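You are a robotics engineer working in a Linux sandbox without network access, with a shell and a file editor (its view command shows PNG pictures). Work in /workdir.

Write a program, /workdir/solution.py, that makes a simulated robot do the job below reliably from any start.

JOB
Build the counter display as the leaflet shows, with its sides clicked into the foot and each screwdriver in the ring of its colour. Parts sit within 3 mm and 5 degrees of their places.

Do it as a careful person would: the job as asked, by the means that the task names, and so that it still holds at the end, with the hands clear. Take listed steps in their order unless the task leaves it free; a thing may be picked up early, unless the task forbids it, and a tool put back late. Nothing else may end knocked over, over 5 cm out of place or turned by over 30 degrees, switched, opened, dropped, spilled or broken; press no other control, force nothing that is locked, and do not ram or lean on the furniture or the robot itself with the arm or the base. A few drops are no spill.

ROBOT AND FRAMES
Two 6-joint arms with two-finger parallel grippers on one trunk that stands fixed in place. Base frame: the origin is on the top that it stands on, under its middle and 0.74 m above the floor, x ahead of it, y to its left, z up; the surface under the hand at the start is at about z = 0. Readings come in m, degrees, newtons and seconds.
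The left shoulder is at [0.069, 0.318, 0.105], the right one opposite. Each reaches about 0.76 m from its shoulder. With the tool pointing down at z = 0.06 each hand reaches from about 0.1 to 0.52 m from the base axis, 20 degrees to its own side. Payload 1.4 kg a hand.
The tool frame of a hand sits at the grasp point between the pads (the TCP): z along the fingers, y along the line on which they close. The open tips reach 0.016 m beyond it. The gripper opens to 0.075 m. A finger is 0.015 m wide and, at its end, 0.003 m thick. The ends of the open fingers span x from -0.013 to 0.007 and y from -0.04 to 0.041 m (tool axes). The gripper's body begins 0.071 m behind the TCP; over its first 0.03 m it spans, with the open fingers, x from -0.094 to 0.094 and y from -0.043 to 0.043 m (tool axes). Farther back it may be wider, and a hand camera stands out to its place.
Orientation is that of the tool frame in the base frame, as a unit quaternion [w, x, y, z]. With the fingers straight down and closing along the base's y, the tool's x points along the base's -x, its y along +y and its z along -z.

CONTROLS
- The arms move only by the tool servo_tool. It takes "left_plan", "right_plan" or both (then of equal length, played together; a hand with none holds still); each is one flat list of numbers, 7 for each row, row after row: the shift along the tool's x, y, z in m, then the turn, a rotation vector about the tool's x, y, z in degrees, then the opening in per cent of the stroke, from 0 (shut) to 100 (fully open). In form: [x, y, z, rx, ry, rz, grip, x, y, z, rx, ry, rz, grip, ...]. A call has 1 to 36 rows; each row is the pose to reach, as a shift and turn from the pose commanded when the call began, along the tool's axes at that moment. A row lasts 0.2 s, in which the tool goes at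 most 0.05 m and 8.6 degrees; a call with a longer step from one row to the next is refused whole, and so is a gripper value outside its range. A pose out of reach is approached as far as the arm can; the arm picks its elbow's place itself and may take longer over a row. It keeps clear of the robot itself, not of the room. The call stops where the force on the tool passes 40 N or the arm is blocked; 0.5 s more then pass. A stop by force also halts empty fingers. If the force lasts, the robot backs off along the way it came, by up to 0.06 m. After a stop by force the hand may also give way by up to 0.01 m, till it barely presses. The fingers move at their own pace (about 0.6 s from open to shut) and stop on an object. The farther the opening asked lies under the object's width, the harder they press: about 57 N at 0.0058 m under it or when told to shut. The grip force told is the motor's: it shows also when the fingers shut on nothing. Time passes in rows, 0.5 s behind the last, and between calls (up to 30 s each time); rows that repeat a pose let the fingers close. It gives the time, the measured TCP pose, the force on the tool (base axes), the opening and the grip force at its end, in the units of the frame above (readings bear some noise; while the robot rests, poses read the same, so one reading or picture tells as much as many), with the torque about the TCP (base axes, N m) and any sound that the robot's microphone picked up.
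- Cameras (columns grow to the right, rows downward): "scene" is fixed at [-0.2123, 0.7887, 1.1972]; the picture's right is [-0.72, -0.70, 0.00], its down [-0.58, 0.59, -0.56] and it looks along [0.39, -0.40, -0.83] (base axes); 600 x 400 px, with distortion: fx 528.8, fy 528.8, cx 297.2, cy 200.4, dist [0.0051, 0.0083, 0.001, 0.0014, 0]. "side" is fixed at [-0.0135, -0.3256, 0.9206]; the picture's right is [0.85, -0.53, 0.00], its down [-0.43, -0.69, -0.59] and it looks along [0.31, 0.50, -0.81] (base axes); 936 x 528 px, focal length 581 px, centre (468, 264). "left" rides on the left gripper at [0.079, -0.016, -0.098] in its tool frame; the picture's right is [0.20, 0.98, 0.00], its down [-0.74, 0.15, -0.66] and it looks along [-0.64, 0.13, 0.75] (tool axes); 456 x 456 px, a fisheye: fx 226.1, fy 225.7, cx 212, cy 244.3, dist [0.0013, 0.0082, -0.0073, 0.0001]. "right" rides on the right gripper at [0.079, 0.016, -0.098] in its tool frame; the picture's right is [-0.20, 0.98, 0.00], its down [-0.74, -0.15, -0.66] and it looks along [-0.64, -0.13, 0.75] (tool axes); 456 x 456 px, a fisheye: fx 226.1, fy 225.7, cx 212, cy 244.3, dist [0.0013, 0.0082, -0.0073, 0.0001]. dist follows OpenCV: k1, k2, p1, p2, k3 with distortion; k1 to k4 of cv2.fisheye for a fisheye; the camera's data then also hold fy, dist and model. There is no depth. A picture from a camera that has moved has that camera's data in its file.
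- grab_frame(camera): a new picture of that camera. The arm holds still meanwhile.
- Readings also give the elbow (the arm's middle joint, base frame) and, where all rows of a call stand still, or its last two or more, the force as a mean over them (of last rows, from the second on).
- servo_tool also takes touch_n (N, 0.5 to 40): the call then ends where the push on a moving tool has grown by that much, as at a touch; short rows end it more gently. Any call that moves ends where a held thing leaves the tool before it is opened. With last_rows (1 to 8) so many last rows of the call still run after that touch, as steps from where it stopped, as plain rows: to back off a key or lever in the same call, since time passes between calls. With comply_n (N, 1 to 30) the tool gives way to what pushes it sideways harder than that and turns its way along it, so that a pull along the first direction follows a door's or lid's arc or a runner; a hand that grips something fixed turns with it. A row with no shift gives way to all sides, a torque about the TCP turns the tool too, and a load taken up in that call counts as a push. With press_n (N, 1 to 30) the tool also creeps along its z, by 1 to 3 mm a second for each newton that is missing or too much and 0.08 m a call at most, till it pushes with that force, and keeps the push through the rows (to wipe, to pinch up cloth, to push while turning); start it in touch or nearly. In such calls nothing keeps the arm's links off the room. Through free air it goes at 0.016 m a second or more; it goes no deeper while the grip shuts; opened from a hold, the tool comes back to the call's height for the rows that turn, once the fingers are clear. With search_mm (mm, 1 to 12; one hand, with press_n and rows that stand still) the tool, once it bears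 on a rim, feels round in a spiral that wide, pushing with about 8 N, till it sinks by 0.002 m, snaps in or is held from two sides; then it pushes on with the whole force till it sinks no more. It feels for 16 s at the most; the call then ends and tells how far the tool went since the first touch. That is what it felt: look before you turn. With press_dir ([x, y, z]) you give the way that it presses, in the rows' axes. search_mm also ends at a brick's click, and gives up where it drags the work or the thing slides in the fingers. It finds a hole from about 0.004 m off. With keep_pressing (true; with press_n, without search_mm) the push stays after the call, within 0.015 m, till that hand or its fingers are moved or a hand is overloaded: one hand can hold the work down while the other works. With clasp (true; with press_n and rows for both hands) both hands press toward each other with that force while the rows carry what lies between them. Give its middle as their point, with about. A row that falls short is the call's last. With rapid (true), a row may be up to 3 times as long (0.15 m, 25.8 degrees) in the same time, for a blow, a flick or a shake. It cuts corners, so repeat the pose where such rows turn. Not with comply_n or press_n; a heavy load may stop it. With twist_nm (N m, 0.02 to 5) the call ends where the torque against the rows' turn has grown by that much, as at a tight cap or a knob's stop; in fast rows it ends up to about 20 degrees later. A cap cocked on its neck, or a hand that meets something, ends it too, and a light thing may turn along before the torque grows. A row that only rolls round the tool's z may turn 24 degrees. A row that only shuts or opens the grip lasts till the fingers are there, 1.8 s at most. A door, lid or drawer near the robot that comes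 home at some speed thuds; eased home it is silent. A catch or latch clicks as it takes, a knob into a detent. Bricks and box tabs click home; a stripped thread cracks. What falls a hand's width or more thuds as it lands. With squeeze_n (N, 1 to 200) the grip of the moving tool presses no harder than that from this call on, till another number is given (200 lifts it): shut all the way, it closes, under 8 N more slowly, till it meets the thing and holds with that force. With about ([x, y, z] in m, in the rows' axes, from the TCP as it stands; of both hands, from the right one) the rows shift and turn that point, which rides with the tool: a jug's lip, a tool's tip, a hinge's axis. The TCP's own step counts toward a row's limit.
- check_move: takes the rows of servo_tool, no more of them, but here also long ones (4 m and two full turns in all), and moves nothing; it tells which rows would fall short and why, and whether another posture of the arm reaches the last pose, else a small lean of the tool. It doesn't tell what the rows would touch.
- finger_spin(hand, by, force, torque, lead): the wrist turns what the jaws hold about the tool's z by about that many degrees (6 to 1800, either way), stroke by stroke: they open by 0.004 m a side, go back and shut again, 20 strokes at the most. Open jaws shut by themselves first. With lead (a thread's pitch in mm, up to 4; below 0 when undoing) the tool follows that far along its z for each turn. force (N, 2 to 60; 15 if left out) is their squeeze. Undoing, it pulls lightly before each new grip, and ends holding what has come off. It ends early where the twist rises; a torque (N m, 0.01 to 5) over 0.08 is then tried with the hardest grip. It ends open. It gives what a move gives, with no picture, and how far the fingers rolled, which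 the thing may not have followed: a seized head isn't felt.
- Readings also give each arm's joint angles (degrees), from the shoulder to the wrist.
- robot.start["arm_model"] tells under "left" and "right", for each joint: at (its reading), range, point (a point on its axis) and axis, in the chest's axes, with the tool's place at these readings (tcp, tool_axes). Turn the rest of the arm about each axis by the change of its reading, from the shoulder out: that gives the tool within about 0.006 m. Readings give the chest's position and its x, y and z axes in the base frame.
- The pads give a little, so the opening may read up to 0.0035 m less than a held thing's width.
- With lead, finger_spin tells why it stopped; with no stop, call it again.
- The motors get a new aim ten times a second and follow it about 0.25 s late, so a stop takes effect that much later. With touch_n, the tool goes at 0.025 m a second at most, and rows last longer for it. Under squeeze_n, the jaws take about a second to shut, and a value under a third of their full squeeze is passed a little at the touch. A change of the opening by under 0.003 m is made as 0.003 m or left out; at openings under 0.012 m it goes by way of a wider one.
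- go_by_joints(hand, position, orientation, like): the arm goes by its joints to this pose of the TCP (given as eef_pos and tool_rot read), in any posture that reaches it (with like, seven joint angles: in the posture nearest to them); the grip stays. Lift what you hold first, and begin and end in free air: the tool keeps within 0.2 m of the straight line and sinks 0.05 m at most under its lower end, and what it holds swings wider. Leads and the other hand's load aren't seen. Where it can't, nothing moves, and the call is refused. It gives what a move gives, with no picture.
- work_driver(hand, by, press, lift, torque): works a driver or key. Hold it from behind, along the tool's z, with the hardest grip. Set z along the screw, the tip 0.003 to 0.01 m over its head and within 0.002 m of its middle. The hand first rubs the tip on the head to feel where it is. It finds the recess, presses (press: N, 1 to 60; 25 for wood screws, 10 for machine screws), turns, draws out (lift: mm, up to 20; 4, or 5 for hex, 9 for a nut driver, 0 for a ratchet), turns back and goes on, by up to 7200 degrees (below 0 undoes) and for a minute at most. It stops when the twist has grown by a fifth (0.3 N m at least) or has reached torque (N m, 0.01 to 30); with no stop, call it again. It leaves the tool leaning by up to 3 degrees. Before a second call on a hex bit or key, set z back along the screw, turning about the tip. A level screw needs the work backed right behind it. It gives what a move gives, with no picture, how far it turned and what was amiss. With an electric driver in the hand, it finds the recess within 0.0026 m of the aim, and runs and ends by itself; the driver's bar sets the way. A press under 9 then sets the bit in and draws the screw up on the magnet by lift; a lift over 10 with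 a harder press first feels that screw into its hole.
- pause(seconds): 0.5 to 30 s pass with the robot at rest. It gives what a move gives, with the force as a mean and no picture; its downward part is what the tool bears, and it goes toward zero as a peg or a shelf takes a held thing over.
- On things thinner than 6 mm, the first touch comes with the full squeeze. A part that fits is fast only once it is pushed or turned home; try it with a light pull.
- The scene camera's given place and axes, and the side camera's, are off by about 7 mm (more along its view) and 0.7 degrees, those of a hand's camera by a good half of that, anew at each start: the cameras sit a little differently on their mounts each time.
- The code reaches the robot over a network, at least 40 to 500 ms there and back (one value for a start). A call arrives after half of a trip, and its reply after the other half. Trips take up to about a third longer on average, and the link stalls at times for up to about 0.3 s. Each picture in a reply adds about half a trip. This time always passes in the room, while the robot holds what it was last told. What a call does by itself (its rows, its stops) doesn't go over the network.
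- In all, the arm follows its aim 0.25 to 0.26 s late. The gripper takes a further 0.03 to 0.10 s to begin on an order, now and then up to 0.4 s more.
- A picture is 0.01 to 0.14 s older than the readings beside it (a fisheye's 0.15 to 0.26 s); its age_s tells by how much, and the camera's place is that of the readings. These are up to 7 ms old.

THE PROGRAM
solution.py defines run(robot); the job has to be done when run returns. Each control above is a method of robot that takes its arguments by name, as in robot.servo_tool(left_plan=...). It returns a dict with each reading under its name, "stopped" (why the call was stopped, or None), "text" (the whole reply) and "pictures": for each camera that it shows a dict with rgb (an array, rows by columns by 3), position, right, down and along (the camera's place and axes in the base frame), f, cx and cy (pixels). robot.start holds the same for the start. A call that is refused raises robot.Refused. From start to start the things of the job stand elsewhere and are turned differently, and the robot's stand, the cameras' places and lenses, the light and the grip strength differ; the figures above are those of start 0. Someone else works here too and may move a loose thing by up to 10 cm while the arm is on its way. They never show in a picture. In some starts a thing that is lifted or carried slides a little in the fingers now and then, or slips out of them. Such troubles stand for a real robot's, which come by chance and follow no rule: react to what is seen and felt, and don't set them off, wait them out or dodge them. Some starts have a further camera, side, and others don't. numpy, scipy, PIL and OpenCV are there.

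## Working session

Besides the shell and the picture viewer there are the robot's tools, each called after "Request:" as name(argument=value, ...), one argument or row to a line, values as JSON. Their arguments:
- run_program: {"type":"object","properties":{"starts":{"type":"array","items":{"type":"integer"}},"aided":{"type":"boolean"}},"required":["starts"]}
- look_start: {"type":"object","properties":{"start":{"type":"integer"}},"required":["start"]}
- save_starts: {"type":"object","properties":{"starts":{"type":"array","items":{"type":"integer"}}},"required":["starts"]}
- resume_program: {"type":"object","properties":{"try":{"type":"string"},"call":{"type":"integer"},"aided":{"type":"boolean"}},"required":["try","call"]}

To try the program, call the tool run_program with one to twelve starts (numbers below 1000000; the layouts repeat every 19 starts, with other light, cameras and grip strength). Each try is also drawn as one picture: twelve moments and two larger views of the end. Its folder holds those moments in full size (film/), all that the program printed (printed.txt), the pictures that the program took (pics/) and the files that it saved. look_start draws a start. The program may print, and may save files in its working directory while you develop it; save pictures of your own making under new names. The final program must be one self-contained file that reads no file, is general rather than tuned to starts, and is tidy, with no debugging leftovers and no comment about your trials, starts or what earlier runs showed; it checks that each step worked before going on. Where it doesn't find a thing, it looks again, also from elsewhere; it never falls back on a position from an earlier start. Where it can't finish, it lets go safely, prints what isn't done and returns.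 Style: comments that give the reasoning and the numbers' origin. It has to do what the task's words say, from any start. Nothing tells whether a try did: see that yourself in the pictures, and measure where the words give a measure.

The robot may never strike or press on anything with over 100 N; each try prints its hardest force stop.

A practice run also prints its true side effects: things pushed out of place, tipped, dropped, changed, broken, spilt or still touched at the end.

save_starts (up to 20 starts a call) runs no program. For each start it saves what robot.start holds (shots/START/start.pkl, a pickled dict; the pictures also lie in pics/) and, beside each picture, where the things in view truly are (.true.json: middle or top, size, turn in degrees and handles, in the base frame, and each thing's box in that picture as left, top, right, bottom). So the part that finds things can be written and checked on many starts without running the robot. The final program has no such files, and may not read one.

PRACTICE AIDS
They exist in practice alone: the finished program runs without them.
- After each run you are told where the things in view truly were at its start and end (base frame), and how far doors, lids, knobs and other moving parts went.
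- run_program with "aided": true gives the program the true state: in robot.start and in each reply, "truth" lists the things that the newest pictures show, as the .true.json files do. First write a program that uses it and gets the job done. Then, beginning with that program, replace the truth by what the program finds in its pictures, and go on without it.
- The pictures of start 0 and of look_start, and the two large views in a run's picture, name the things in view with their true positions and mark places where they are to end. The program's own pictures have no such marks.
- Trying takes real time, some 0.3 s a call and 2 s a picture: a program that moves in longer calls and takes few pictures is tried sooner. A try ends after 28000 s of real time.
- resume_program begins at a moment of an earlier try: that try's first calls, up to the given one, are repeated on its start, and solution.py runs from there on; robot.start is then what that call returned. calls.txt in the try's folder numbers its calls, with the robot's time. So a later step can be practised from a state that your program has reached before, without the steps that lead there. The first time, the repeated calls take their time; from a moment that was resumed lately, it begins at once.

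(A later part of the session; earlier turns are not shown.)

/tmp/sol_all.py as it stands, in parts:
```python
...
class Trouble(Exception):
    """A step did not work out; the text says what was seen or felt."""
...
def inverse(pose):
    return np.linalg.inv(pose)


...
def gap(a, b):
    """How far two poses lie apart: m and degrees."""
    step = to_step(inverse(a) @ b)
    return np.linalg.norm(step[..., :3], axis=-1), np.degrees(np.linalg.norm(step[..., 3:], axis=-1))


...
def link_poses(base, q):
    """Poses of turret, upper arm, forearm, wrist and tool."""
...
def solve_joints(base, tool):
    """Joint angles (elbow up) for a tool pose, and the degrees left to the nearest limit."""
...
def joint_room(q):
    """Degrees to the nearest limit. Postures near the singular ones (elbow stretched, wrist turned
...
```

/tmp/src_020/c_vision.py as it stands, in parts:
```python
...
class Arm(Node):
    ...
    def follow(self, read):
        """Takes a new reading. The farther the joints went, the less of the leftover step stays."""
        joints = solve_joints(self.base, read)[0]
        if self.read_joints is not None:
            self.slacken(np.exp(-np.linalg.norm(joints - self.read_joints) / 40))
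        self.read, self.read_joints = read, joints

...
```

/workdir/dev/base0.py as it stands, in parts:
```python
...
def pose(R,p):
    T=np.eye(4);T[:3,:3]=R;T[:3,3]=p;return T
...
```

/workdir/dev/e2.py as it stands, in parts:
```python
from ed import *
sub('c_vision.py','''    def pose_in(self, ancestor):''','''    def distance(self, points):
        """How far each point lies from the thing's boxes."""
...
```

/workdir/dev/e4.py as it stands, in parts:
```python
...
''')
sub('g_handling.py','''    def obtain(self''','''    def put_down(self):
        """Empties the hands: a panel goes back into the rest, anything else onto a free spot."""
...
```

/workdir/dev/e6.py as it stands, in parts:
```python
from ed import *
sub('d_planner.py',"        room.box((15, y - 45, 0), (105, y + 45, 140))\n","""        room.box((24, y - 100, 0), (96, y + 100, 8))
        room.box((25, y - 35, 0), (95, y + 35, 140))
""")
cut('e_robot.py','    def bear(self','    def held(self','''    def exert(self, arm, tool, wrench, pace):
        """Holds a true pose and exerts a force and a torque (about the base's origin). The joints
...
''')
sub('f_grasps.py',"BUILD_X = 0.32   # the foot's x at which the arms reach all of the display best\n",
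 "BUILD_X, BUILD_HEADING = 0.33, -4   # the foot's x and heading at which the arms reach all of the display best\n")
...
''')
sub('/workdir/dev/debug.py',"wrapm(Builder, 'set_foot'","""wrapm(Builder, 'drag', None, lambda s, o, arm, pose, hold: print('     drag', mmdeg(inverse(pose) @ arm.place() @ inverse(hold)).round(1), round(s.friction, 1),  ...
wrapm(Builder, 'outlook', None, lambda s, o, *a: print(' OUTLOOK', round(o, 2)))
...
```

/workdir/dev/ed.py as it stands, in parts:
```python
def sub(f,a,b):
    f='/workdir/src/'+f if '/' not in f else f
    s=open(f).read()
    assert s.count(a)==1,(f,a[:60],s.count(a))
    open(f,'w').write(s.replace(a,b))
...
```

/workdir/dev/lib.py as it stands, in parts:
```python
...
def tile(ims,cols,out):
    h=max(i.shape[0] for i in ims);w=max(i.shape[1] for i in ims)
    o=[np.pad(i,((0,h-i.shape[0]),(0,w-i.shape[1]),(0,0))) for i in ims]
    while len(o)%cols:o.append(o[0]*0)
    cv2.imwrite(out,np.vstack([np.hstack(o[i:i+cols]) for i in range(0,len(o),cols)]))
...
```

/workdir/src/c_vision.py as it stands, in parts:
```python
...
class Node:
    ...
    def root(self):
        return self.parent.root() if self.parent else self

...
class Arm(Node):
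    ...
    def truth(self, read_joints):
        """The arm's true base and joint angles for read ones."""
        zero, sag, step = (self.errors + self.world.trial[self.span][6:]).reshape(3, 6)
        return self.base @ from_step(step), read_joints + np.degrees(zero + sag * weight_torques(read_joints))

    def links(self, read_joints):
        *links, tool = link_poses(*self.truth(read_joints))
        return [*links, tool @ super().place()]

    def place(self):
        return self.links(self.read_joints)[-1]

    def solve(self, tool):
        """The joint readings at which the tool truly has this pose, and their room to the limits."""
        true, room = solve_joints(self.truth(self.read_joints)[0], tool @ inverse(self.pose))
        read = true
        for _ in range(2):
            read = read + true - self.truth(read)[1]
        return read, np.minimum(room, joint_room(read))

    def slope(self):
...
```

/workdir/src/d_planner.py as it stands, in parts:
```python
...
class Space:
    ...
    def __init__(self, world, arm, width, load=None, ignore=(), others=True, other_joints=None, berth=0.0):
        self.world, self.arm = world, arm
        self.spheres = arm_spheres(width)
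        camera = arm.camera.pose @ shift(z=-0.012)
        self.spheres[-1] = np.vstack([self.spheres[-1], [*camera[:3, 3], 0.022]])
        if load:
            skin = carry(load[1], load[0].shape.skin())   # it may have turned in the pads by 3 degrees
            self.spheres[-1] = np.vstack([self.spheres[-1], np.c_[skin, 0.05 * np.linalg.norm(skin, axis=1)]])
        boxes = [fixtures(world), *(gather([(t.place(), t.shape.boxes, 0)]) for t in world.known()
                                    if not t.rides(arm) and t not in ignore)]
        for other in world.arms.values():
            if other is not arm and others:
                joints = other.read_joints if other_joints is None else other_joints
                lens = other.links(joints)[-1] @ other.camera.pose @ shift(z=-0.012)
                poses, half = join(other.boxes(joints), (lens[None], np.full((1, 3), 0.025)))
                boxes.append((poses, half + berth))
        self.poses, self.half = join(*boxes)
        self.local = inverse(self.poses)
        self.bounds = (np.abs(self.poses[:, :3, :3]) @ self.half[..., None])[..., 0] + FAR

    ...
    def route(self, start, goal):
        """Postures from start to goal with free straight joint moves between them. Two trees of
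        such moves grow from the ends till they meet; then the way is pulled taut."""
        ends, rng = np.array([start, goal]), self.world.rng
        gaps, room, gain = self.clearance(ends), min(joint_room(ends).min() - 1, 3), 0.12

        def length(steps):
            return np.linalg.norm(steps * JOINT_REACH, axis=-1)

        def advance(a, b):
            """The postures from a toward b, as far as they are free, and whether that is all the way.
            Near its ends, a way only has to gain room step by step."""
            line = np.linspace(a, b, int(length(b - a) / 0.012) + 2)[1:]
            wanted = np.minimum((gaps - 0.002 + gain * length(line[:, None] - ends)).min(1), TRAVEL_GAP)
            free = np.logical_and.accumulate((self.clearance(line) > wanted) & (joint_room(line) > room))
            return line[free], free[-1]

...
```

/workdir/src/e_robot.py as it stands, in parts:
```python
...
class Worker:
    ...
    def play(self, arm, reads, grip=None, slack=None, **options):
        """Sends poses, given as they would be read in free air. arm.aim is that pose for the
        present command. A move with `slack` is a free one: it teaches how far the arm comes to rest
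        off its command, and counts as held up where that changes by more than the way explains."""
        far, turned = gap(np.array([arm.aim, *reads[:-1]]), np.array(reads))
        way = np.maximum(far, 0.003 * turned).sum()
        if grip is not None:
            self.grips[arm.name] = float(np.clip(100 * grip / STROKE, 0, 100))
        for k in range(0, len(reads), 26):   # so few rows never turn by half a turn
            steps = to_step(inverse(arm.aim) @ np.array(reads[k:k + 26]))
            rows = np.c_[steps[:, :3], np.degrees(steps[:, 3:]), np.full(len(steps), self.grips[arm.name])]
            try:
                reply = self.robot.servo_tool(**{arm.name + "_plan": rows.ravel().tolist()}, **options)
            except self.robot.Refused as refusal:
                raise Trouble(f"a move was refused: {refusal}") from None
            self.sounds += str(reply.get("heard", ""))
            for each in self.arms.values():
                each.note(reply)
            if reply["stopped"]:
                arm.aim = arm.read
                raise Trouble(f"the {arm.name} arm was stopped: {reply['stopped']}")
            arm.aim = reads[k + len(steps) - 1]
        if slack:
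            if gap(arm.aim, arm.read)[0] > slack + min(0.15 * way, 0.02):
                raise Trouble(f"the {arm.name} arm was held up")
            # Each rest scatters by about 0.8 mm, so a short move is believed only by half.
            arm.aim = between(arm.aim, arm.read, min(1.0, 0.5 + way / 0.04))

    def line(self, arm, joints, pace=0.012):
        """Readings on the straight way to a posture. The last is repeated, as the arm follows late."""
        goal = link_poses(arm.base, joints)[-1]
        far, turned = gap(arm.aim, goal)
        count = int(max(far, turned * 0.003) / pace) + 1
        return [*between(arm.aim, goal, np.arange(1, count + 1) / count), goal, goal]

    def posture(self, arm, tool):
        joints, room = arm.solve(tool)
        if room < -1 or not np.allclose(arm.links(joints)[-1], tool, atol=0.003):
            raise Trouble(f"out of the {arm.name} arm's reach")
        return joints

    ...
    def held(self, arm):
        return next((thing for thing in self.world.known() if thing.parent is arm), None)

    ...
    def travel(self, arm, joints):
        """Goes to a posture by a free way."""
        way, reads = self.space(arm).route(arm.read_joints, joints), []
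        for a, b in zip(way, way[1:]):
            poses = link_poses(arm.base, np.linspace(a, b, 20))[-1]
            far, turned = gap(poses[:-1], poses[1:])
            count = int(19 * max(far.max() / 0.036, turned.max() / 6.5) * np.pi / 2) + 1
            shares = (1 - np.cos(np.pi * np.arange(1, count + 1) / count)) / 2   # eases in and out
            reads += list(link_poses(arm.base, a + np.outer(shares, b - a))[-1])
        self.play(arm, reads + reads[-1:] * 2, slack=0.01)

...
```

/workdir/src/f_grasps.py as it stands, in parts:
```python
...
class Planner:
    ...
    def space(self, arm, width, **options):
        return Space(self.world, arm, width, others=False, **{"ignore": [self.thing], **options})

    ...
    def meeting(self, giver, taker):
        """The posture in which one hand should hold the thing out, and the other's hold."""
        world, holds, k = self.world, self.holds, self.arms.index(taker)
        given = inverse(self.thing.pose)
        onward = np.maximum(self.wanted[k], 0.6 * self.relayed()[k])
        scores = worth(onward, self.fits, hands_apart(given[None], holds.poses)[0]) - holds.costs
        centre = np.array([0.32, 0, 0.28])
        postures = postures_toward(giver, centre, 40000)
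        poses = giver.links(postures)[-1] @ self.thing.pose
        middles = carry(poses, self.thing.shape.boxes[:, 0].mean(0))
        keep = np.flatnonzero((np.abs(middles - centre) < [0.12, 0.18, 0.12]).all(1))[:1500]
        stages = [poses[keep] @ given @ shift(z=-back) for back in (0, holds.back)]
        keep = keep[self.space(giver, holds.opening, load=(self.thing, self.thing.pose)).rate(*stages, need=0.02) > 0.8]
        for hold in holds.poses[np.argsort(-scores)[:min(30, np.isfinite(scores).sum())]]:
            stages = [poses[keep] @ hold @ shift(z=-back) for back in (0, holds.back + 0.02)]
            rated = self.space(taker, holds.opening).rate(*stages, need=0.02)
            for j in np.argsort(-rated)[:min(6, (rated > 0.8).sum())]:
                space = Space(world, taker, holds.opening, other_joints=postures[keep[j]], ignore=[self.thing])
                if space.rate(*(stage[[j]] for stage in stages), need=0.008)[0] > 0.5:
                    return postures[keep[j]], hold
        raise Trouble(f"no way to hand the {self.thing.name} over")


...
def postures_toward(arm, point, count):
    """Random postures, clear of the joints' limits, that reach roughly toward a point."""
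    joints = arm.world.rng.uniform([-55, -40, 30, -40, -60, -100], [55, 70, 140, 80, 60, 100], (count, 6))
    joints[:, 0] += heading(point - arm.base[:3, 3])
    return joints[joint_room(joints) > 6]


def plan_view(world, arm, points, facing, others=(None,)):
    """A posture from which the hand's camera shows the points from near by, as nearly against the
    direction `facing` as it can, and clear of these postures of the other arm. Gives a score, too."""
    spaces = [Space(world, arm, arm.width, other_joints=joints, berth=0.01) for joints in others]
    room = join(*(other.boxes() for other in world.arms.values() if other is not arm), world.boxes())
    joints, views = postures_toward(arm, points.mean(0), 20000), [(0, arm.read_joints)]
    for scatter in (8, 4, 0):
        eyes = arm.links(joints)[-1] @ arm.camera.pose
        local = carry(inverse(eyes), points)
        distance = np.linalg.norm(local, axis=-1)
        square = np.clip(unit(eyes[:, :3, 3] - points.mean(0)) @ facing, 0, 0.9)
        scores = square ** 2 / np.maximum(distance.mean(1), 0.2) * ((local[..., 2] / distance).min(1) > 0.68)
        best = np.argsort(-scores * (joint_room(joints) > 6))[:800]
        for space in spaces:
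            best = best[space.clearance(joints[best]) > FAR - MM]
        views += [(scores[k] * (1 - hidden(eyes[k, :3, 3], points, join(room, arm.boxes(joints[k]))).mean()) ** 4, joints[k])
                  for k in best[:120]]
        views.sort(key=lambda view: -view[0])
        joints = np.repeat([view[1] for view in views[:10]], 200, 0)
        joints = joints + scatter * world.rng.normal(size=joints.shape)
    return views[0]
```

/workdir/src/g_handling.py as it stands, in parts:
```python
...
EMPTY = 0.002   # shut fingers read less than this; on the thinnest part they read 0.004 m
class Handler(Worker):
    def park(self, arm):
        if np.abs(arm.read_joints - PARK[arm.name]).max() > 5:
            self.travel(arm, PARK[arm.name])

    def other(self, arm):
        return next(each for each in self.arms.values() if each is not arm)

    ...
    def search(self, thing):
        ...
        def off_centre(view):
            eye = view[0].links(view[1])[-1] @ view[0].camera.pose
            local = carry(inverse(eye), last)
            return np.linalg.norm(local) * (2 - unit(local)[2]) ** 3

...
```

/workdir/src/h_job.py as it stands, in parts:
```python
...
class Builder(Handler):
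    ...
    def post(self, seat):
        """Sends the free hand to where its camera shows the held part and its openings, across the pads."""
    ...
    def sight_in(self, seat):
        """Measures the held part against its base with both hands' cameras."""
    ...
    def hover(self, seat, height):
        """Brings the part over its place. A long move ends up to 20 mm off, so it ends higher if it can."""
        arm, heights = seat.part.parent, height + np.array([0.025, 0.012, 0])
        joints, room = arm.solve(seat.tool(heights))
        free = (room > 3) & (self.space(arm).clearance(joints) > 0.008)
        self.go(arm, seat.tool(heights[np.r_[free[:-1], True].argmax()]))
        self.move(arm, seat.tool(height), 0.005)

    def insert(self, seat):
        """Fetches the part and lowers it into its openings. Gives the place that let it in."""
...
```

```bash
cd /workdir; cat src/h_job.py
```

```text
# ---------------------------------------------------------------------------------------------
# The job
# ---------------------------------------------------------------------------------------------

WEIGHT = 1.2   # N, about each part's; so much is handed to its seat before the fingers open


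class Seat:
    """Where a part goes. `goals` are its equally good final poses in the base part's axes, `points`
    those of its points that enter the openings, `entry` the height over the goal at which they meet
    the rims, `play` the clearance there in x and y (m), and `loose` how far off it may come to rest
    once it is in. It is let go `drop` over the goal, leaning by `lean`; the hand may brush `ignore`."""

    def __init__(self, part, base, goals, points, entry, play, loose, drop=0.0, lean=0, ignore=()):
        self.part, self.base, self.goals = part, base, np.reshape(goals, (-1, 4, 4))
        self.points, self.entry, self.play, self.loose = np.array(points, float), entry, np.array(play), loose
        self.drop, self.lean, self.ignore, self.goal = drop, turn(1, lean), ignore, self.goals[0]
        self.rise = entry + 0.015 - drop   # from so far over its release the part comes straight down
        self.arm = self.hold = None        # the hand that let it go, and how that held it
        self.misses, self.done = 0, False

    def releases(self):
        return self.base.place() @ up(self.drop) @ self.goals @ self.lean

    def offsets(self):
        """How far the entering points are off their final places, in the base part's axes."""
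        return carry(inverse(self.base.place()) @ self.part.place(), self.points) - carry(self.goal, self.points)

    def astray(self):
        """Whether the part is too far off: the job allows 3 mm, less what a picture may be wrong by."""
        return np.abs(self.offsets()).max() > 0.0022

    def tool(self, height, spot=(0, 0)):
        """The hand's pose that holds the part this high over its goal."""
        return self.base.place() @ shift(*spot, height) @ self.goal @ self.lean @ inverse(self.part.pose)


ENDS = [(0, -SIDE_Y * MM, 0), (0, SIDE_Y * MM, 0)]


def side_seat(side, base, goal):
    return Seat(side, base, goal, [(0, 0, -TAB_DEPTH * MM)], TAB_DEPTH * MM, (0.0025, 0.0005), spread(1, 1))


def rest_seat(panel, rest):
    """A panel's own slot in the rest."""
    if panel.name != "sign":
        return side_seat(panel, rest, IN_REST[panel.name])
    goal = IN_REST["sign"]
    return Seat(panel, rest, goal @ turn(2, np.array([0, 180])), ENDS, REST_TOP * MM - goal[2, 3], (0.003, 0.001), spread(2, 2))


def seats(things):
    """The leaflet's steps 2 to 7, in its order."""
    foot = things["foot"]
    out = [side_seat(things[name], foot, shift(0, y * MM, FOOT_TOP * MM))
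           for name, y in (("first side", SIDE_Y), ("second side", -SIDE_Y))]
    # For the rear finger to clear the upper rail, the lower one leans forward. At 8 degrees its
    # slots take up to 9 mm of the tenons; it is let go at 6 and slides down the rest by itself.
    out += [Seat(things[name], foot, shift(x * MM, 0, (FOOT_TOP + z) * MM), ENDS, TENON_HEIGHT * MM,
                 (0.0015, 0.0005), spread((0.4, 0.4, 4), (1.5, 1, 0.1)), *way)
            for (name, (x, z)), way in zip(STEPS.items(), [(), (0.01, -8, [things["three-hole rail"]])])]
    out.append(Seat(things["sign"], foot, shift(FORK_X * MM, 0, (FOOT_TOP + FORK_BOTTOM) * MM) @ turn(2, np.array([0, 180])),
                    ENDS, (POST_TOP - FORK_BOTTOM) * MM, (0.0015, 0.01), spread((0.3, 4, 0.3), (0.1, 1, 0.1))))
    for name, colour in DRIVERS.items():
        rail, shaft = next(rail for rail in RINGS if colour in RINGS[rail]), things[name].shape.shaft
        goals = shift(0, RINGS[rail][colour] * MM, RAIL_TOP * MM) @ turn(2, np.arange(0, 360, 10))
        out.append(Seat(things[name], things[rail], goals, [(0, 0, -shaft)], shaft, (0.002, 0.002), spread(1, (2, 2, 8))))
    return out


class Builder(Handler):
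    def __init__(self, robot):
        super().__init__(robot)
        self.seats = seats(self.things)
        self.friction = 4.0   # N, a first guess for sliding the foot

    def face_front(self):
        """Finds the foot's front: pale lettering runs 60 mm either way from the middle of that face."""
        foot = self.things["foot"]
        y, z = grid(np.arange(-115, 116, 5.0), [10, 13, 16])
        face, middle, ends = np.c_[np.full(len(y), -66.0), y, z] * MM, np.abs(y) < 55, np.abs(y) > 75
        flips = (0, 180)
        for arm, k in self.viewpoints(*((carry(pose, face[::8]), -pose[:3, 0]) for pose in foot.place() @ turn(2, flips))):
            picture = self.watch(arm, foot)[0]
            eye, points = arm.camera.place(), carry(foot.place() @ turn(2, flips[k]), face)
            pixels = picture.pixels(carry(inverse(eye), points))
            seen = picture.within(pixels) & ~hidden(eye[:3, 3], points, join(self.world.boxes(), self.world.arm_boxes()))
            green = sample(picture.rgb, pixels[None])[0, :, 1]   # purple has little of it
            if min((seen & middle).sum(), (seen & ends).sum()) > 12:
                paler = green[seen & middle].mean() / np.median(green[seen & ends])
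                foot.turn_over(turn(2, flips[k] + 180 * (paler < 1.3)))
                return
        raise Trouble("the foot's front can't be seen")

    def slide(self, way):
        """Pinches the foot and slides it along a way, as far as one hold serves and the foot follows."""
        foot, holds, arms = self.things["foot"], foot_holds(), list(self.arms.values())
        tools = (way @ holds.poses[:, None]).reshape(-1, 4, 4)
        ratings = np.array([Space(self.world, arm, holds.opening, ignore=[foot], others=False).rate(
            tools, tools @ shift(z=-holds.back)).reshape(-1, len(way)) for arm in arms])
        counts = np.logical_and.accumulate(ratings > GOOD, -1).sum(-1)
        k, j = np.unravel_index((counts - 20 * holds.costs + ratings.mean(-1) - 99 * (counts < 3)).argmax(), counts.shape)
        arm, hold = arms[k], holds.poses[j]
        if counts[k, j] < 3:
            raise Trouble("no hand can slide the foot")
        self.park(self.other(arm))
        if not self.reach(arm, foot, hold, holds):
            return
        self.grip(arm, 0)
        for poses in np.array_split(way[1:counts[k, j]], counts[k, j] // 3):
            if abs(arm.width - holds.width) > 0.005:
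                break
            foot.attach(arm)
            try:
                for pose in poses:
                    self.drag(arm, pose, hold)
                self.bear(arm, arm.place())
            finally:
                arm.loosen(2 * SLOP)   # what is left of the pull bends the arm
                foot.loosen(spread(2, 3), hold)
                foot.settle(*foot.shape.stances[0])
            self.examine(arm, foot, spread((4, 4, 0), (0, 0, 5)), hold)
            moved, turned = gap(foot.place(), poses[-1])
            if moved > 0.025 or turned > 15:
                break
        self.grip(arm, holds.opening)
        self.move(arm, arm.place() @ shift(z=-holds.back - 0.03), 0.005, pace=0.008)
        self.watch(arm, foot)

    def drag(self, arm, pose, hold):
        """One step of a slide. Friction would bend the arm by 30 mm, so it is added to the aim: it
        acts against the step as if at 75 mm, the mean radius of the foot's underside. How strong it
        is, is learnt from how far the foot falls short."""
        def way_left():
            level = arm.place() @ inverse(hold)
            x, y = carry(inverse(pose), level[:3, 3])[:2]
            return -np.array([x, y, 0.075 * np.radians(heading((inverse(pose) @ level)[:3, 0]))])

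        for _ in range(3):
            x, y, spin = direction = unit(way_left())
            self.exert(arm, pose @ hold, self.friction * np.array([x, y, 0, 0, 0, 0.075 * spin]) @ adjoint(inverse(pose)), 0.006)
            self.friction = np.clip(self.friction + 120 * way_left() @ direction, 1, 14)
            if np.linalg.norm(way_left()) < 0.006:
                break

    def outlook(self, remaining):
        """How well the arms reach the hardest of these seats, as the foot now lies."""
        before, ratings = self.world.save(), []
        for seat in remaining:
            ratings.append(Planner(self.world, seat.part, seat.releases(), seat.rise, seat.ignore).wanted.max())
            seat.part.reset(seat.base, seat.goal, seat.loose)
        self.world.restore(before)
        return min(ratings)

    def set_foot(self):
        """Step 1. The arms can only build with the front roughly toward them and at a fair
        distance, so a foot that lies otherwise is slid there."""
        foot = self.things["foot"]
        for _ in range(10):
            if foot.lost is not None:
                self.search(foot)
            if abs(heading(foot.place()[:3, 0])) < 25 and self.outlook(self.seats) > 0.3:
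                return
            self.put_down()
            way, asides = turning_way(self.world)
            if asides:
                thing, spots = asides.popitem()
                holds = holds_for(thing)
                self.lay_down(thing, spots[self.obtain(thing, lambda: spots, holds.lift)], holds)
            else:
                self.slide(way)
        raise Trouble("the foot would not slide to where the arms can build")

    def post(self, seat):
        """Sends the free hand to where its camera shows the held part and its openings, across the pads."""
        arm, helper = seat.part.parent, self.other(seat.part.parent)
        rims = carry(seat.base.place() @ up(seat.entry + MM) @ seat.goal, seat.points)
        points = np.vstack([carry(seat.part.place(), seat.part.shape.skin(0.1)), np.tile(rims, (6, 1))])
        across = arm.place()[:3, 1]
        facing = unit(across * np.sign(across @ (helper.base[:3, 3] - rims[0])) + [0, 0, 0.5])
        later = [arm.solve(seat.tool(seat.drop) @ shift(z=-back))[0] for back in (0, 0.06)]
        score, joints = plan_view(self.world, helper, points, facing, [None, *later])
        if score > 0:
            self.travel(helper, joints)

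    def sight_in(self, seat):
        """Measures the held part against its base with both hands' cameras."""
        arm, root, planned = seat.part.parent, seat.base.root(), seat.base.place()
        root.loosen(spread((0.5, 0.5, 0), (0, 0, 0.2)))
        if max(borne_out(sights, root) for sights in self.inspect(arm, self.other(arm))) < 0.5:
            root.lose()
            raise Trouble(f"the {root.name} is not where it was")
        moved, turned = gap(planned, seat.base.place())
        if moved > 0.012 or turned > 5:
            raise Trouble(f"the {root.name} has been moved")

    def engage(self, seat, depth=0.007):
        """Gets the part into its openings. The arm rests less exactly than their play, so it pecks:
        each miss rules out the place where it came down. Gives the place that let it in."""
        arm, above = seat.part.parent, seat.entry + 0.005
        spots = np.stack(grid(*[np.linspace(-0.004, 0.004, 33)] * 2), -1)
        odds = 1 / (1 + (spots ** 2).sum(1) / 0.0012 ** 2) ** 2
        hits = 1 / (1 + (((spots[:, None] - spots) / (seat.play + 0.0003)) ** 4).sum(-1))
        for _ in range(14):
            spot = spots[(hits @ odds).argmax()]
            self.move(arm, seat.tool(above, spot), 0.002, pace=0.006)
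            self.sight_in(seat)
            self.move(arm, seat.tool(above, spot), 0.001)
            where = seat.offsets().mean(0)[:2]
            for force in (0,) if seat.drop else (0, 4):   # just inside, friction may hold it
                self.bear(arm, seat.tool(seat.entry - depth, spot), force, pace=0.002)
                if seat.offsets()[:, 2].mean() > seat.entry - 0.2 * depth:
                    break
                arm.loosen(SLOP)   # a rim may bend the arm, which the readings don't tell
                self.sight_in(seat)
                if seat.offsets()[:, 2].max() < seat.entry - 0.4 * depth:
                    return seat.offsets().mean(0)[:2] * (seat.play < 0.005)
            odds *= 1 - 0.7 * hits[np.linalg.norm(spots - where, axis=1).argmin()]
            self.bear(arm, seat.tool(above, spot))
        raise Trouble(f"the {seat.part.name} does not go in")

    def sink(self, seat, spot):
        """Lowers a part that is in its openings, in stages, so that a jam is felt before it builds up force."""
        arm = seat.part.parent
        for height in [*np.arange(seat.entry - 0.018, 0.008, -0.028), seat.drop]:
            self.bear(arm, seat.tool(height, spot), WEIGHT * (height == 0), pace=0.005)
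            if seat.offsets()[:, 2].min() > height + 0.008:
                self.bear(arm, seat.tool(seat.entry + 0.008, spot))
                raise Trouble(f"the {seat.part.name} jams")

    def click(self, seat, spot):
        """Pushes a side home, harder and harder till its catch is heard."""
        arm = seat.part.parent
        for force in range(5, 35, 5):
            self.bear(arm, seat.tool(0, spot), force)
            if "snap" in self.sounds or "click" in self.sounds:
                self.bear(arm, seat.tool(0, spot))
                return
        self.bear(arm, seat.tool(seat.entry + 0.008, spot))
        raise Trouble(f"the {seat.part.name} did not click")

    def centre(self, seat, spot):
        """The sign has no stop along its forks, so it is set down anew till it is seen in the middle."""
        arm = seat.part.parent
        for _ in range(6):
            self.sight_in(seat)
            if abs(seat.offsets()[:, 1].mean()) < 0.0008:
                return
            self.move(arm, seat.tool(0.008, spot), 0.001, pace=0.005)
            self.bear(arm, seat.tool(0, spot), WEIGHT)

    def release(self, seat):
        """Lets the part go and draws the fingers off it."""
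        part, arm = seat.part, seat.part.parent
        seat.arm, seat.hold, rear = arm, inverse(part.pose), part.place() @ shift(0.02, 0, 0.006)
        self.grip(arm, arm.width + (0.005 if seat.drop else 0.014))
        part.reset(seat.base, seat.goal, seat.loose)
        if seat.drop:   # more lean, about the rear finger's tip, frees it from between the rails
            self.bear(arm, rear @ shift(0.001) @ turn(1, -5) @ inverse(rear) @ arm.place())
        self.move(arm, arm.place() @ shift(z=-holds_for(part).back), 0.005, pace=0.008)

    def press(self, seat, force):
        """A rail that tips as it is let go wedges on its tenons. The shut fingers, turned as they
        held it, push on its highest part: the edge, beyond the 20 mm tenons, levers it free."""
        slope = (inverse(seat.base.place() @ seat.goal) @ seat.part.place())[2, :2]
        x, y = np.clip(slope * [1, 4], [-0.015, -0.06], [0.015, 0.06])
        tips = shift(*-seat.hold[:3, 3]) @ seat.hold @ shift(z=-TIP_REACH)

        def tool(height):
            return seat.base.place() @ seat.goal @ shift(x, y, height + RAIL_TOP * MM) @ seat.lean @ tips

        self.move(seat.arm, tool(0.035))
        self.grip(seat.arm, 0)
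        self.move(seat.arm, tool(0.02), 0.001, pace=0.006)
        self.bear(seat.arm, tool(0), force)
        self.bear(seat.arm, tool(0.035))
        self.grip(seat.arm, 0.04)

    def confirm(self, seat):
        """Looks at a part that has been let go: with the other hand, which has the better view,
        then with the one that held it, then from elsewhere."""
        part, front = seat.part, unit(seat.base.place()[:3, :3] @ [-1, 0, 1])
        part.reset(seat.base, seat.goal, seat.loose)
        elsewhere = (arm for arm, _ in self.viewpoints((carry(part.place(), part.shape.skin(0.1)), front)))
        for arm in itertools.chain([self.other(seat.arm), seat.arm], elsewhere):
            if borne_out(self.examine(arm, part, spread((3, 3, 7), 3)), part) > 0.45:
                return
        seat.done = False
        part.lose(fallen=True)
        raise Trouble(f"the {part.name} is not in its place")

    def hover(self, seat, height):
        """Brings the part over its place. A long move ends up to 20 mm off, so it ends higher if it can."""
        arm, heights = seat.part.parent, height + np.array([0.025, 0.012, 0])
        joints, room = arm.solve(seat.tool(heights))
        free = (room > 3) & (self.space(arm).clearance(joints) > 0.008)
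        self.go(arm, seat.tool(heights[np.r_[free[:-1], True].argmax()]))
        self.move(arm, seat.tool(height), 0.005)

    def insert(self, seat):
        """Fetches the part and lowers it into its openings. Gives the place that let it in."""
        seat.goal = seat.goals[self.obtain(seat.part, seat.releases, seat.rise, seat.ignore)]
        self.park(self.other(seat.part.parent))
        self.hover(seat, seat.entry + 0.018)
        self.post(seat)
        self.sight_in(seat)
        self.sounds = ""
        seat.misses += 1
        spot = self.engage(seat)
        self.sink(seat, spot)
        seat.misses = 0
        return spot

    def install(self, seat):
        part = seat.part
        if seat.misses > 1 and part.name not in IN_REST:   # another hold may show it better
            seat.misses = 0
            self.put_down()
        if part.parent is not seat.base or (part.name == "sign" and seat.astray()):
            spot = self.insert(seat)
            if part.name == "sign":
                self.centre(seat, spot)
            elif part.name in IN_REST:
                self.click(seat, spot)
            self.release(seat)
        self.confirm(seat)
        for force in (6, 10, 14):
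            if part.name in RINGS and seat.offsets()[:, 2].max() > 0.002:
                self.press(seat, force)
                self.confirm(seat)
        # A clicked side or a hanging driver can't be partly in place.
        if part.name in (*RINGS, "sign") and seat.astray():
            raise Trouble(f"the {part.name} sits {np.abs(seat.offsets()).max() / MM:.1f} mm off its place")
        if part.name not in DRIVERS:   # its fit holds it more exactly than a picture tells
            along = seat.offsets()[:, 1].mean() * (part.name == "sign")
            part.reset(seat.base, shift(y=along) @ seat.goal, spread(0.2, 0.1))
        seat.done = True

    def put_down(self):
        """Empties the hands: a panel goes back into the rest, anything else onto a free spot."""
        for thing in filter(None, map(self.held, self.arms.values())):
            if thing.name in IN_REST:
                seat = rest_seat(thing, self.things["rest"])
                self.insert(seat)
                self.release(seat)
            else:
                self.lay_down(thing, Planner(self.world, thing, thing.place()[None], 0).spot(), holds_for(thing))

    def review(self):
        """Looks over the finished display, as a later step may have knocked a driver out."""
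        foot = self.things["foot"]
        points = np.vstack([carry(part.place(), part.shape.skin(0.1)) for part in self.world.members(foot)])
        drivers = [seat for seat in self.seats if seat.part.name in DRIVERS]
        unseen = drivers
        for arm, _ in self.viewpoints((points[::4], unit(foot.place()[:3, :3] @ [-1, 0, 1]))):
            sights = self.watch(arm, foot)[1].values()
            unseen = [seat for seat in unseen if borne_out(sights, seat.part) < 0.45]
            if not unseen:
                break
        for seat in unseen:
            self.install(seat)

    def insist(self, step, *arguments):
        """Does a step, and begins it anew from wherever things are if something goes wrong. Gives
        whether it was done."""
        for attempt in range(8):
            try:
                if attempt:
                    self.recover()
                step(*arguments)
                return True
            except (Trouble, ValueError) as trouble:   # a ValueError is a fit without a solution
                print(f"{step.__name__}: {trouble}")
        return False

    def withdraw(self):
        """Takes the hands away. What no place could be found for is lowered till it touches."""
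        for arm in self.arms.values():
            thing = self.held(arm)
            if thing:
                with contextlib.suppress(Trouble):
                    self.play(arm, between(arm.aim, up(0.02 - arm.aim[2, 3]) @ arm.aim, np.linspace(0, 1, 26)), touch_n=4)
                self.grip(arm, STROKE)
                thing.attach(None)
                self.recover()
            self.park(arm)

    def build(self):
        steps = [(self.survey,), (self.face_front,), (self.set_foot,), *((self.install, seat) for seat in self.seats), (self.review,)]
        finished = all(self.insist(*step) for step in steps)
        self.insist(self.put_down)
        self.insist(self.withdraw)
        if finished:
            print("The display is built.")
        else:
            print("Not done:", ", ".join(seat.part.name for seat in self.seats if not seat.done) or "the last look over it")


def run(robot):
    Builder(robot).build()
```

```bash
cd /workdir; cp -r src /tmp/src_before_036; cat dev/ed.py; cat > /tmp/e1.py <<'E'
import sys; sys.path.insert(0,'/workdir/dev')
from ed import *
sub('c_vision.py','''        """The arm's true base and joint angles for read ones."""''','''        """The base and joint angles that put a faultless arm's tool where this one's truly is."""''')
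sub('c_vision.py','''    def links(self, read_joints):
        *links, tool = link_poses(*self.truth(read_joints))
        return [*links, tool @ super().place()]

    def place(self):
        return self.links(self.read_joints)[-1]

    def solve(self, tool):
        """The joint readings at which the tool truly has this pose, and their room to the limits."""
        true, room = solve_joints(self.truth(self.read_joints)[0], tool @ inverse(self.pose))
        read = true
        for _ in range(2):
            read = read + true - self.truth(read)[1]
        return read, np.minimum(room, joint_room(read))
''','''    def tool(self, read_joints):
        return link_poses(*self.truth(read_joints))[-1] @ super().place()

    def place(self):
        return self.tool(self.read_joints)

    def links(self, read_joints):
        """The links as they stand between the fixed shoulder and the tool's true pose."""
        tool = self.tool(read_joints)
        return [*link_poses(self.base, solve_joints(self.base, tool)[0])[:-1], tool]

    def room(self, read_joints):
        """Degrees to the nearest limit: the commands end at the read angles, the joints at their true ones."""
        return np.minimum(joint_room(read_joints), solve_joints(self.base, self.tool(read_joints))[1])

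    def solve(self, tool):
        """The joint readings at which the tool truly has this pose, and their room to the limits."""
        read = true = solve_joints(self.truth(self.read_joints)[0], tool @ inverse(self.pose))[0]
        for _ in range(2):
            read = read + true - self.truth(read)[1]
        return read, np.minimum(joint_room(read), solve_joints(self.base, tool)[1])
''')
sub('d_planner.py','other.links(joints)[-1] @ other.camera.pose','other.tool(joints) @ other.camera.pose')
sub('d_planner.py','min(joint_room(ends).min() - 1, 3)','min(self.arm.room(ends).min() - 1, 3)')
sub('d_planner.py','(joint_room(line) > room)','(self.arm.room(line) > room)')
sub('e_robot.py','np.allclose(arm.links(joints)[-1], tool','np.allclose(arm.tool(joints), tool')
sub('e_robot.py','''0.02):
                raise Trouble(f"the {arm.name} arm was held up")''','''0.02):
                self.play(arm, self.line(arm, arm.read_joints))   # takes the push off
                raise Trouble(f"the {arm.name} arm was held up")''')
sub('e_robot.py','''        way, reads = self.space(arm).route(arm.read_joints, joints), []
''','''        way, reads = self.space(arm).route(arm.read_joints, joints), self.line(arm, arm.read_joints)[:-3]
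''')
sub('f_grasps.py','poses = giver.links(postures)[-1] @ self.thing.pose','poses = giver.tool(postures) @ self.thing.pose')
sub('f_grasps.py','return joints[joint_room(joints) > 6]','return joints[arm.room(joints) > 6]')
sub('f_grasps.py','eyes = arm.links(joints)[-1] @ arm.camera.pose','eyes = arm.tool(joints) @ arm.camera.pose')
sub('f_grasps.py','(joint_room(joints) > 6))[:800]','(arm.room(joints) > 6))[:800]')
sub('g_handling.py','view[0].links(view[1])[-1] @','view[0].tool(view[1]) @')
sub('g_handling.py','''        for arm in self.arms.values():
            thing = self.held(arm)
            if thing and arm.width < EMPTY:
''','''        for arm in self.arms.values():
            self.play(arm, [arm.aim] * 3)   # fingers that have just lost a thing take 0.6 s to shut
            thing = self.held(arm)
            if thing and arm.width < EMPTY:
''')
sub('h_job.py','''        self.park(self.other(seat.part.parent))
        self.hover(seat, seat.entry + 0.018)
        self.post(seat)
        self.sight_in(seat)
        self.sounds = ""
        seat.misses += 1
''','''        seat.hand = seat.goal @ inverse(seat.part.pose)
        seat.misses += 1
        self.park(self.other(seat.part.parent))
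        self.hover(seat, seat.entry + 0.018)
        self.post(seat)
        self.sight_in(seat)
        self.sounds = ""
''')
sub('h_job.py','''        self.arm = self.hold = None        # the hand that let it go, and how that held it
''','''        self.hand = None                   # the hand's pose that was planned for it
        self.arm = self.hold = None        # the hand that let it go, and how that held it
''')
sub('h_job.py','''            raise Trouble(f"the {root.name} has been moved")
''','''            raise Trouble(f"the {root.name} has been moved")
        # A driver may hang at any turn, so if it has rolled in the pads, the hand needn't follow.
        seat.goal = seat.goals[gap(seat.goals @ inverse(seat.part.pose), seat.hand)[1].argmin()]
''')
sub('h_job.py','''np.tile(rims, (6, 1))])''','''*np.linspace(rims, rims + [0, 0, 0.03], 8)])''')
E
python3 /tmp/e1.py; grep -n "links(" src/*.py dev/debug.py; cat dev/t23.py; cat dev/debug.py; cat dev/x0.py
```

```text
def sub(f,a,b):
    f='/workdir/src/'+f if '/' not in f else f
    s=open(f).read()
    assert s.count(a)==1,(f,a[:60],s.count(a))
    open(f,'w').write(s.replace(a,b))
def cut(f,a,b,new):
    """replace from the start of a up to the start of b (None: the end)"""
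    f='/workdir/src/'+f if '/' not in f else f
    s=open(f).read()
    assert s.count(a)==1,(f,a[:60],s.count(a))
    i=s.index(a);j=len(s) if b is None else s.index(b,i+1)
    open(f,'w').write(s[:i]+new+s[j:])
src/c_vision.py:290:    def links(self, read_joints):
src/c_vision.py:317:        links = self.links(self.read_joints if joints is None else joints)
src/d_planner.py:55:        links = self.arm.links(joints)
from t9 import *
class Sim(Builder):
    """moves without a robot: checks routes and views"""
    def travel(s,arm,joints):
        t0=time.time();way=s.space(arm).route(arm.read_joints,joints);s.tr=max(s.tr,time.time()-t0)
        arm.follow(link_poses(arm.base,joints)[-1]);arm.aim=arm.read
    def jump(s,arm,tool): arm.follow(link_poses(arm.base,s.posture(arm,tool))[-1])
    def take(s,thing,planner):
        arm,hold=planner.pick();s.park(s.other(arm));arm.width=planner.holds.opening
        s.go(arm,thing.place()@hold@shift(z=-planner.holds.back));s.jump(arm,up(planner.holds.lift)@thing.place()@hold)
        thing.reset(arm,inverse(hold),spread(.1,.1));arm.width=planner.holds.width;s.out+=arm.name[0]+('~' if thing.name in DRIVERS and abs(hold[0,1])>.1 else '')
    def hand_over(s,thing,planner):
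        g=thing.parent;t=s.other(g);q,hold=planner.meeting(g,t);s.park(t);s.travel(g,q);t.width=.032
        s.go(t,thing.place()@hold@shift(z=-.06));s.jump(t,thing.place()@hold);thing.reset(t,inverse(hold),spread(.1,.1));t.width=.005;g.width=.032
        s.jump(g,g.place()@shift(z=-.08));s.park(g);s.out+='>'+t.name[0]
    def lay_down(s,thing,spot,holds):
        arm=thing.parent;tool=spot@inverse(thing.pose);s.go(arm,up(holds.lift)@tool);thing.reset(None,spot,spread(.1,.1));arm.width=holds.opening;s.jump(arm,tool@shift(z=-holds.back));s.out+='_'
    def install(s,seat):
        part,holds,rise=seat.part,holds_for(seat.part),seat.entry+.015;s.out+=' '+part.name[:3]+':'
        upper=[s.things['three-hole rail']] if seat.drop else []
        try:
            G=seat.base.place()@up(seat.drop)@seat.goals@seat.lean
            seat.goal=seat.goals[s.obtain(part,lambda:G,rise-seat.drop,upper)];arm=part.parent;h=s.other(arm)
            s.out+='%.1f'%Planner(s.world,part,G,rise-seat.drop,upper).places(arm,inverse(part.pose)[None]).max()
            s.park(h);s.go(arm,seat.tool(rise+.005));s.post(seat)
            eye=h.camera.place()[:3,3];rim=carry(seat.base.place()@up(seat.entry)@seat.goal,seat.points).mean(0);d=eye-rim
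            s.out+='(%d,a%d,e%d)'%(np.linalg.norm(d)*100,np.degrees(np.arccos(abs(unit(d*[1,1,0])@unit(arm.place()[:3,1]*[1,1,0])))),np.degrees(np.arcsin(unit(d)[2])))
            s.jump(arm,seat.tool(seat.drop)@shift(z=-holds.back));arm.width+=.014
        except Trouble as e:
            s.out+='FAIL(%s)'%e
            for k,a in s.arms.items(): a.follow(link_poses(a.base,PARK[k])[-1])
        part.reset(seat.base,seat.goal,spread(.1,.1))
def sim(s,jitter=0):
    w=truth_world(s);w.__class__=Sim;w.out='';w.tr=0;t0=time.time()
    for seat in seats(w.things): w.install(seat)
    print(s,w.out,'route %.0fs all %.0fs'%(w.tr,time.time()-t0),flush=True)
if __name__=='__main__':
    for s in map(int,sys.argv[1:]): sim(s)


# ---- development only ----
import pickle, time, sys
np.set_printoptions(precision=2, suppress=True, linewidth=200)
import builtins
def print(*a, **k):
    t = ' '.join(map(str, a))
    with open('log.txt', 'a') as f: f.write(t + '\n')
    if not t.startswith((' ', 'checkpoint', 'INSTALL')): builtins.print(f'[{COUNT[0]}]', t[:170])
def mmdeg(T): return to_step(T) * [1e3, 1e3, 1e3, 57.3, 57.3, 57.3]
def draw(picture, sights, scale=2, gamma=.8):
    im = (255 * (picture.data['rgb'] / 255.) ** gamma).astype('uint8')[..., ::-1]
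    im = cv2.resize(im, None, fx=scale, fy=scale, interpolation=cv2.INTER_CUBIC)
    eye = picture.camera.place()
    for s in sights:
        px, _ = s.project(eye)
        ok = (np.abs(((s.found - px) * s.normals).sum(1)) < 1.2) & (s.clear > .2)
        for p, o in zip(px, ok):
            q = ((p + .5) * scale - 1).round().astype(int)
            if 0 <= q[0] < im.shape[1] - 1 and 0 <= q[1] < im.shape[0] - 1: im[q[1]:q[1] + 2, q[0]:q[0] + 2] = (0, 255, 0) if o else (0, 0, 255)
    return im
def short(n): return n.replace('-hole rail', '').replace(' driver', '').replace(' side', '')
_look, _snap, _play = Worker.look, Worker.snap, Worker.play
COUNT = [0, 0]
def snap(self, name):
    COUNT[1] += 1
    return _snap(self, name)
def look(self, name, picture=None):
    picture = picture or self.snap(name)
    before = picture.camera.place(); saved = self.world.save()
    out = _look(self, name, picture)
    COUNT[0] += 1
    print(f'  look {COUNT[0]} {name} c{COUNT[1]} t{LAST[0]["time"]:.0f}', mmdeg(inverse(before) @ picture.camera.place()).round(1),
          ' '.join(f'{short(t.name)}:{s.support:.2f}/{s.worth.sum():.0f}' for t, s in out[1].items()), flush=True)
    if SAVE:
        cv2.imwrite(f'look{COUNT[0]:03d}.jpg', draw(picture, out[1].values()), [cv2.IMWRITE_JPEG_QUALITY, 88])
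        plain = ([{k: (('node', self.world.nodes.index(v)) if isinstance(v, Node) else v) for k, v in d.items() if k not in ('world', 'shape', 'tried')} for d in saved[0]], saved[1].astype('float32'))
        pickle.dump((name, picture.data, plain), open(f'look{COUNT[0]:03d}.pkl', 'wb'))
    return out
LAST = [{'time': 0}]
class Spy:
    def __init__(s, robot): s.robot, s.start, s.Refused = robot, robot.start, robot.Refused
    def grab_frame(s, **k): return s.robot.grab_frame(**k)
    def servo_tool(s, **k):
        COUNT[1] += 1
        r = LAST[0] = s.robot.servo_tool(**k); h = list(k)[0][:-5]
        if r['stopped'] or r.get('heard'): print('   call', COUNT[1], r['stopped'], r.get('heard'), 'F', r[h + '_force'], 'w', r[h + '_width'])
        return r
_init = Worker.__init__
def init(self, robot):
    if hasattr(robot, 'Refused'): pickle.dump(dict(robot.start), open('start.pkl', 'wb'))
    _init(self, Spy(robot) if hasattr(robot, 'Refused') else robot)
Worker.__init__ = init
def force(arm): return np.array(LAST[0][arm.name + '_force'])
_find = World.find
def find(self, picture, thing, low, high, mark=0):
    out = _find(self, picture, thing, low, high, mark)
    if out > mark: print('     found', short(thing.name), round(out, 2), (thing.place()[:3, 3] * 1e3).round())
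    return out
World.find = find
Worker.look, Worker.snap = look, snap
SAVE = True
def show(self):
    for t in self.things.values():
        if t.pose is None: print('  ', t.name, 'MISSING'); continue
        p = t.place(); J = adjoint(inverse(p)) @ t.slope(); sd = np.sqrt(np.diag(J @ self.world.cover @ J.T)) * [1e3, 1e3, 1e3, 57, 57, 57]
        print('  ', short(t.name), (p[:3, 3] * 1e3).round(0), round(float(heading(-p[:3, 2] if t.name in DRIVERS else p[:3, 0]))), sd.round(1))
    for a in self.arms.values(): print('  ', a.name, np.degrees(a.errors[:12]), a.errors[12:] * [1e3, 1e3, 1e3, 57, 57, 57])
def checkpoint(self, name):
    saved = self.world.save()
    plain = ([{k: (('node', self.world.nodes.index(v)) if isinstance(v, Node) else v) for k, v in d.items() if k not in ('world', 'shape', 'tried')} for d in saved[0]], saved[1])
    pickle.dump((plain, self.grips, self.world.breadth), open(name + '.ck', 'wb')); print('checkpoint', name, 'call', COUNT[1], 'time', LAST[0]['time'])
def revive(world, plain):
    world.restore(([{k: (world.nodes[v[1]] if isinstance(v, tuple) and v[0] == 'node' else v) for k, v in d.items()} for d in plain[0]], plain[1].astype(float)))
def resume(cls, robot, run, name):
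    import glob
    d = sorted(glob.glob(f'/workdir/runs/{run}*'), key=len)[0]
    class R: pass
    r = R(); r.start = pickle.load(open(f'{d}/start.pkl', 'rb'))
    self = cls(r); self.robot = Spy(robot); pickle.dump(r.start, open('start.pkl', 'wb'))
    plain, self.grips, self.world.breadth = pickle.load(open(f'{d}/{name}.ck', 'rb')); revive(self.world, plain)
    return self
def wrapm(cls, name, before=None, after=None):
    old = getattr(cls, name)
    def new(self, *a, **k):
        if before: before(self, *a)
        out = old(self, *a, **k)
        if after: after(self, out, *a)
        return out
    setattr(cls, name, new)
def holdtext(h): return f'at {(h[:3,3]*1e3).round(0)} z {h[:3,2]} x {h[:3,0]}'
wrapm(Planner, 'pick', None, lambda s, o: print(' PICK', s.thing.name, o[0].name, holdtext(o[1])))
wrapm(Planner, 'meeting', None, lambda s, o, *a: print(' MEET', o[0].round(), holdtext(o[1])))
wrapm(Handler, 'lay_down', lambda s, t, sp, h: print(' LAY', t.name, sp[:3, 3]))
wrapm(Handler, 'search', lambda s, t: print(' SEARCH', t.name))
def _cl(s, o, arm, t, hold): s.hold0 = hold; print('   clamp w', arm.width, mmdeg(t.pose @ hold).round(1))
wrapm(Handler, 'clamp', None, _cl)
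wrapm(Handler, 'inspect', None, lambda s, o, arm, *a: print('     in hand w', arm.width, mmdeg(s.held(arm).pose @ getattr(s, 'hold0', inverse(s.held(arm).pose))).round(1)))
wrapm(World, 'refit', None, lambda s, o, p, t, *a: print('     refit', t.name, round(o, 2)))
SEAT = [None]
def seattext(): return str((SEAT[0].offsets() * 1e3).ravel().round(1)) + ' rot ' + str(mmdeg(inverse(SEAT[0].goal) @ inverse(SEAT[0].base.place()) @ SEAT[0].part.place())[3:].round(1))
wrapm(Builder, 'insert', lambda s, seat: SEAT.__setitem__(0, seat))
def _in(s, seat): SEAT[0] = seat; print('INSTALL', seat.part.name, 't', LAST[0]['time'], 'call', COUNT[1])
def _done(s, o, seat): print(' DONE', seat.part.name, seattext()); checkpoint(s, short(seat.part.name))
wrapm(Builder, 'install', _in, _done)
wrapm(Worker, 'bear', None, lambda s, o, arm, tool, *f: SEAT[0] and SEAT[0].part.pose is not None and print('     bear', f, seattext(), 'F', force(arm)))
wrapm(Builder, 'face_front', None, lambda s, o: (show(s), checkpoint(s, 'front')))
wrapm(Builder, 'post', None, lambda s, o, seat: checkpoint(s, short(seat.part.name) + '_above'))
wrapm(Builder, 'sight_in', None, lambda s, o, seat: print('     seen', seattext()))
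wrapm(Builder, 'confirm', None, lambda s, o, seat, *a: print('     confirm', seattext()))
wrapm(Builder, 'press', lambda s, *a: print(' PRESS', a[1]))
wrapm(Builder, 'review', lambda s: print(' REVIEW'))
wrapm(Builder, 'release', lambda s, seat: checkpoint(s, short(seat.part.name) + '_in'))
wrapm(World, 'find_near', None, lambda s, o, p, t, *a: o and t.name == 'foot' and print(' FOOT MOVED'))
wrapm(Builder, 'slide', lambda s, way: print(' SLIDE', [(*(p[:2,3]*1e3).round().tolist(), round(heading(p[:3,0]))) for p in way[[0,3,-4,-1]]]), lambda s, o, way: print(' SLID', s.things['foot'].place()[:2,3]*1e3, heading(s.things['foot'].place()[:3,0])))
wrapm(Handler, 'examine', None, lambda s, o, arm, t, *a: t.name == 'foot' and print('     foot', t.place()[:2,3]*1e3, heading(t.place()[:3,0]).round(1), 'w', arm.width, 'hand', mmdeg(inverse(t.place() @ a[1]) @ arm.place()).round(1), 'F', force(arm)))
wrapm(Builder, 'drag', None, lambda s, o, arm, pose, hold: print('     drag', mmdeg(inverse(pose) @ arm.place() @ inverse(hold)).round(1), round(s.friction, 1), force(arm)))
wrapm(Builder, 'outlook', None, lambda s, o, *a: print(' OUTLOOK', round(o, 2)))
wrapm(Builder, 'set_foot', None, lambda s, o: checkpoint(s, 'foot'))
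```

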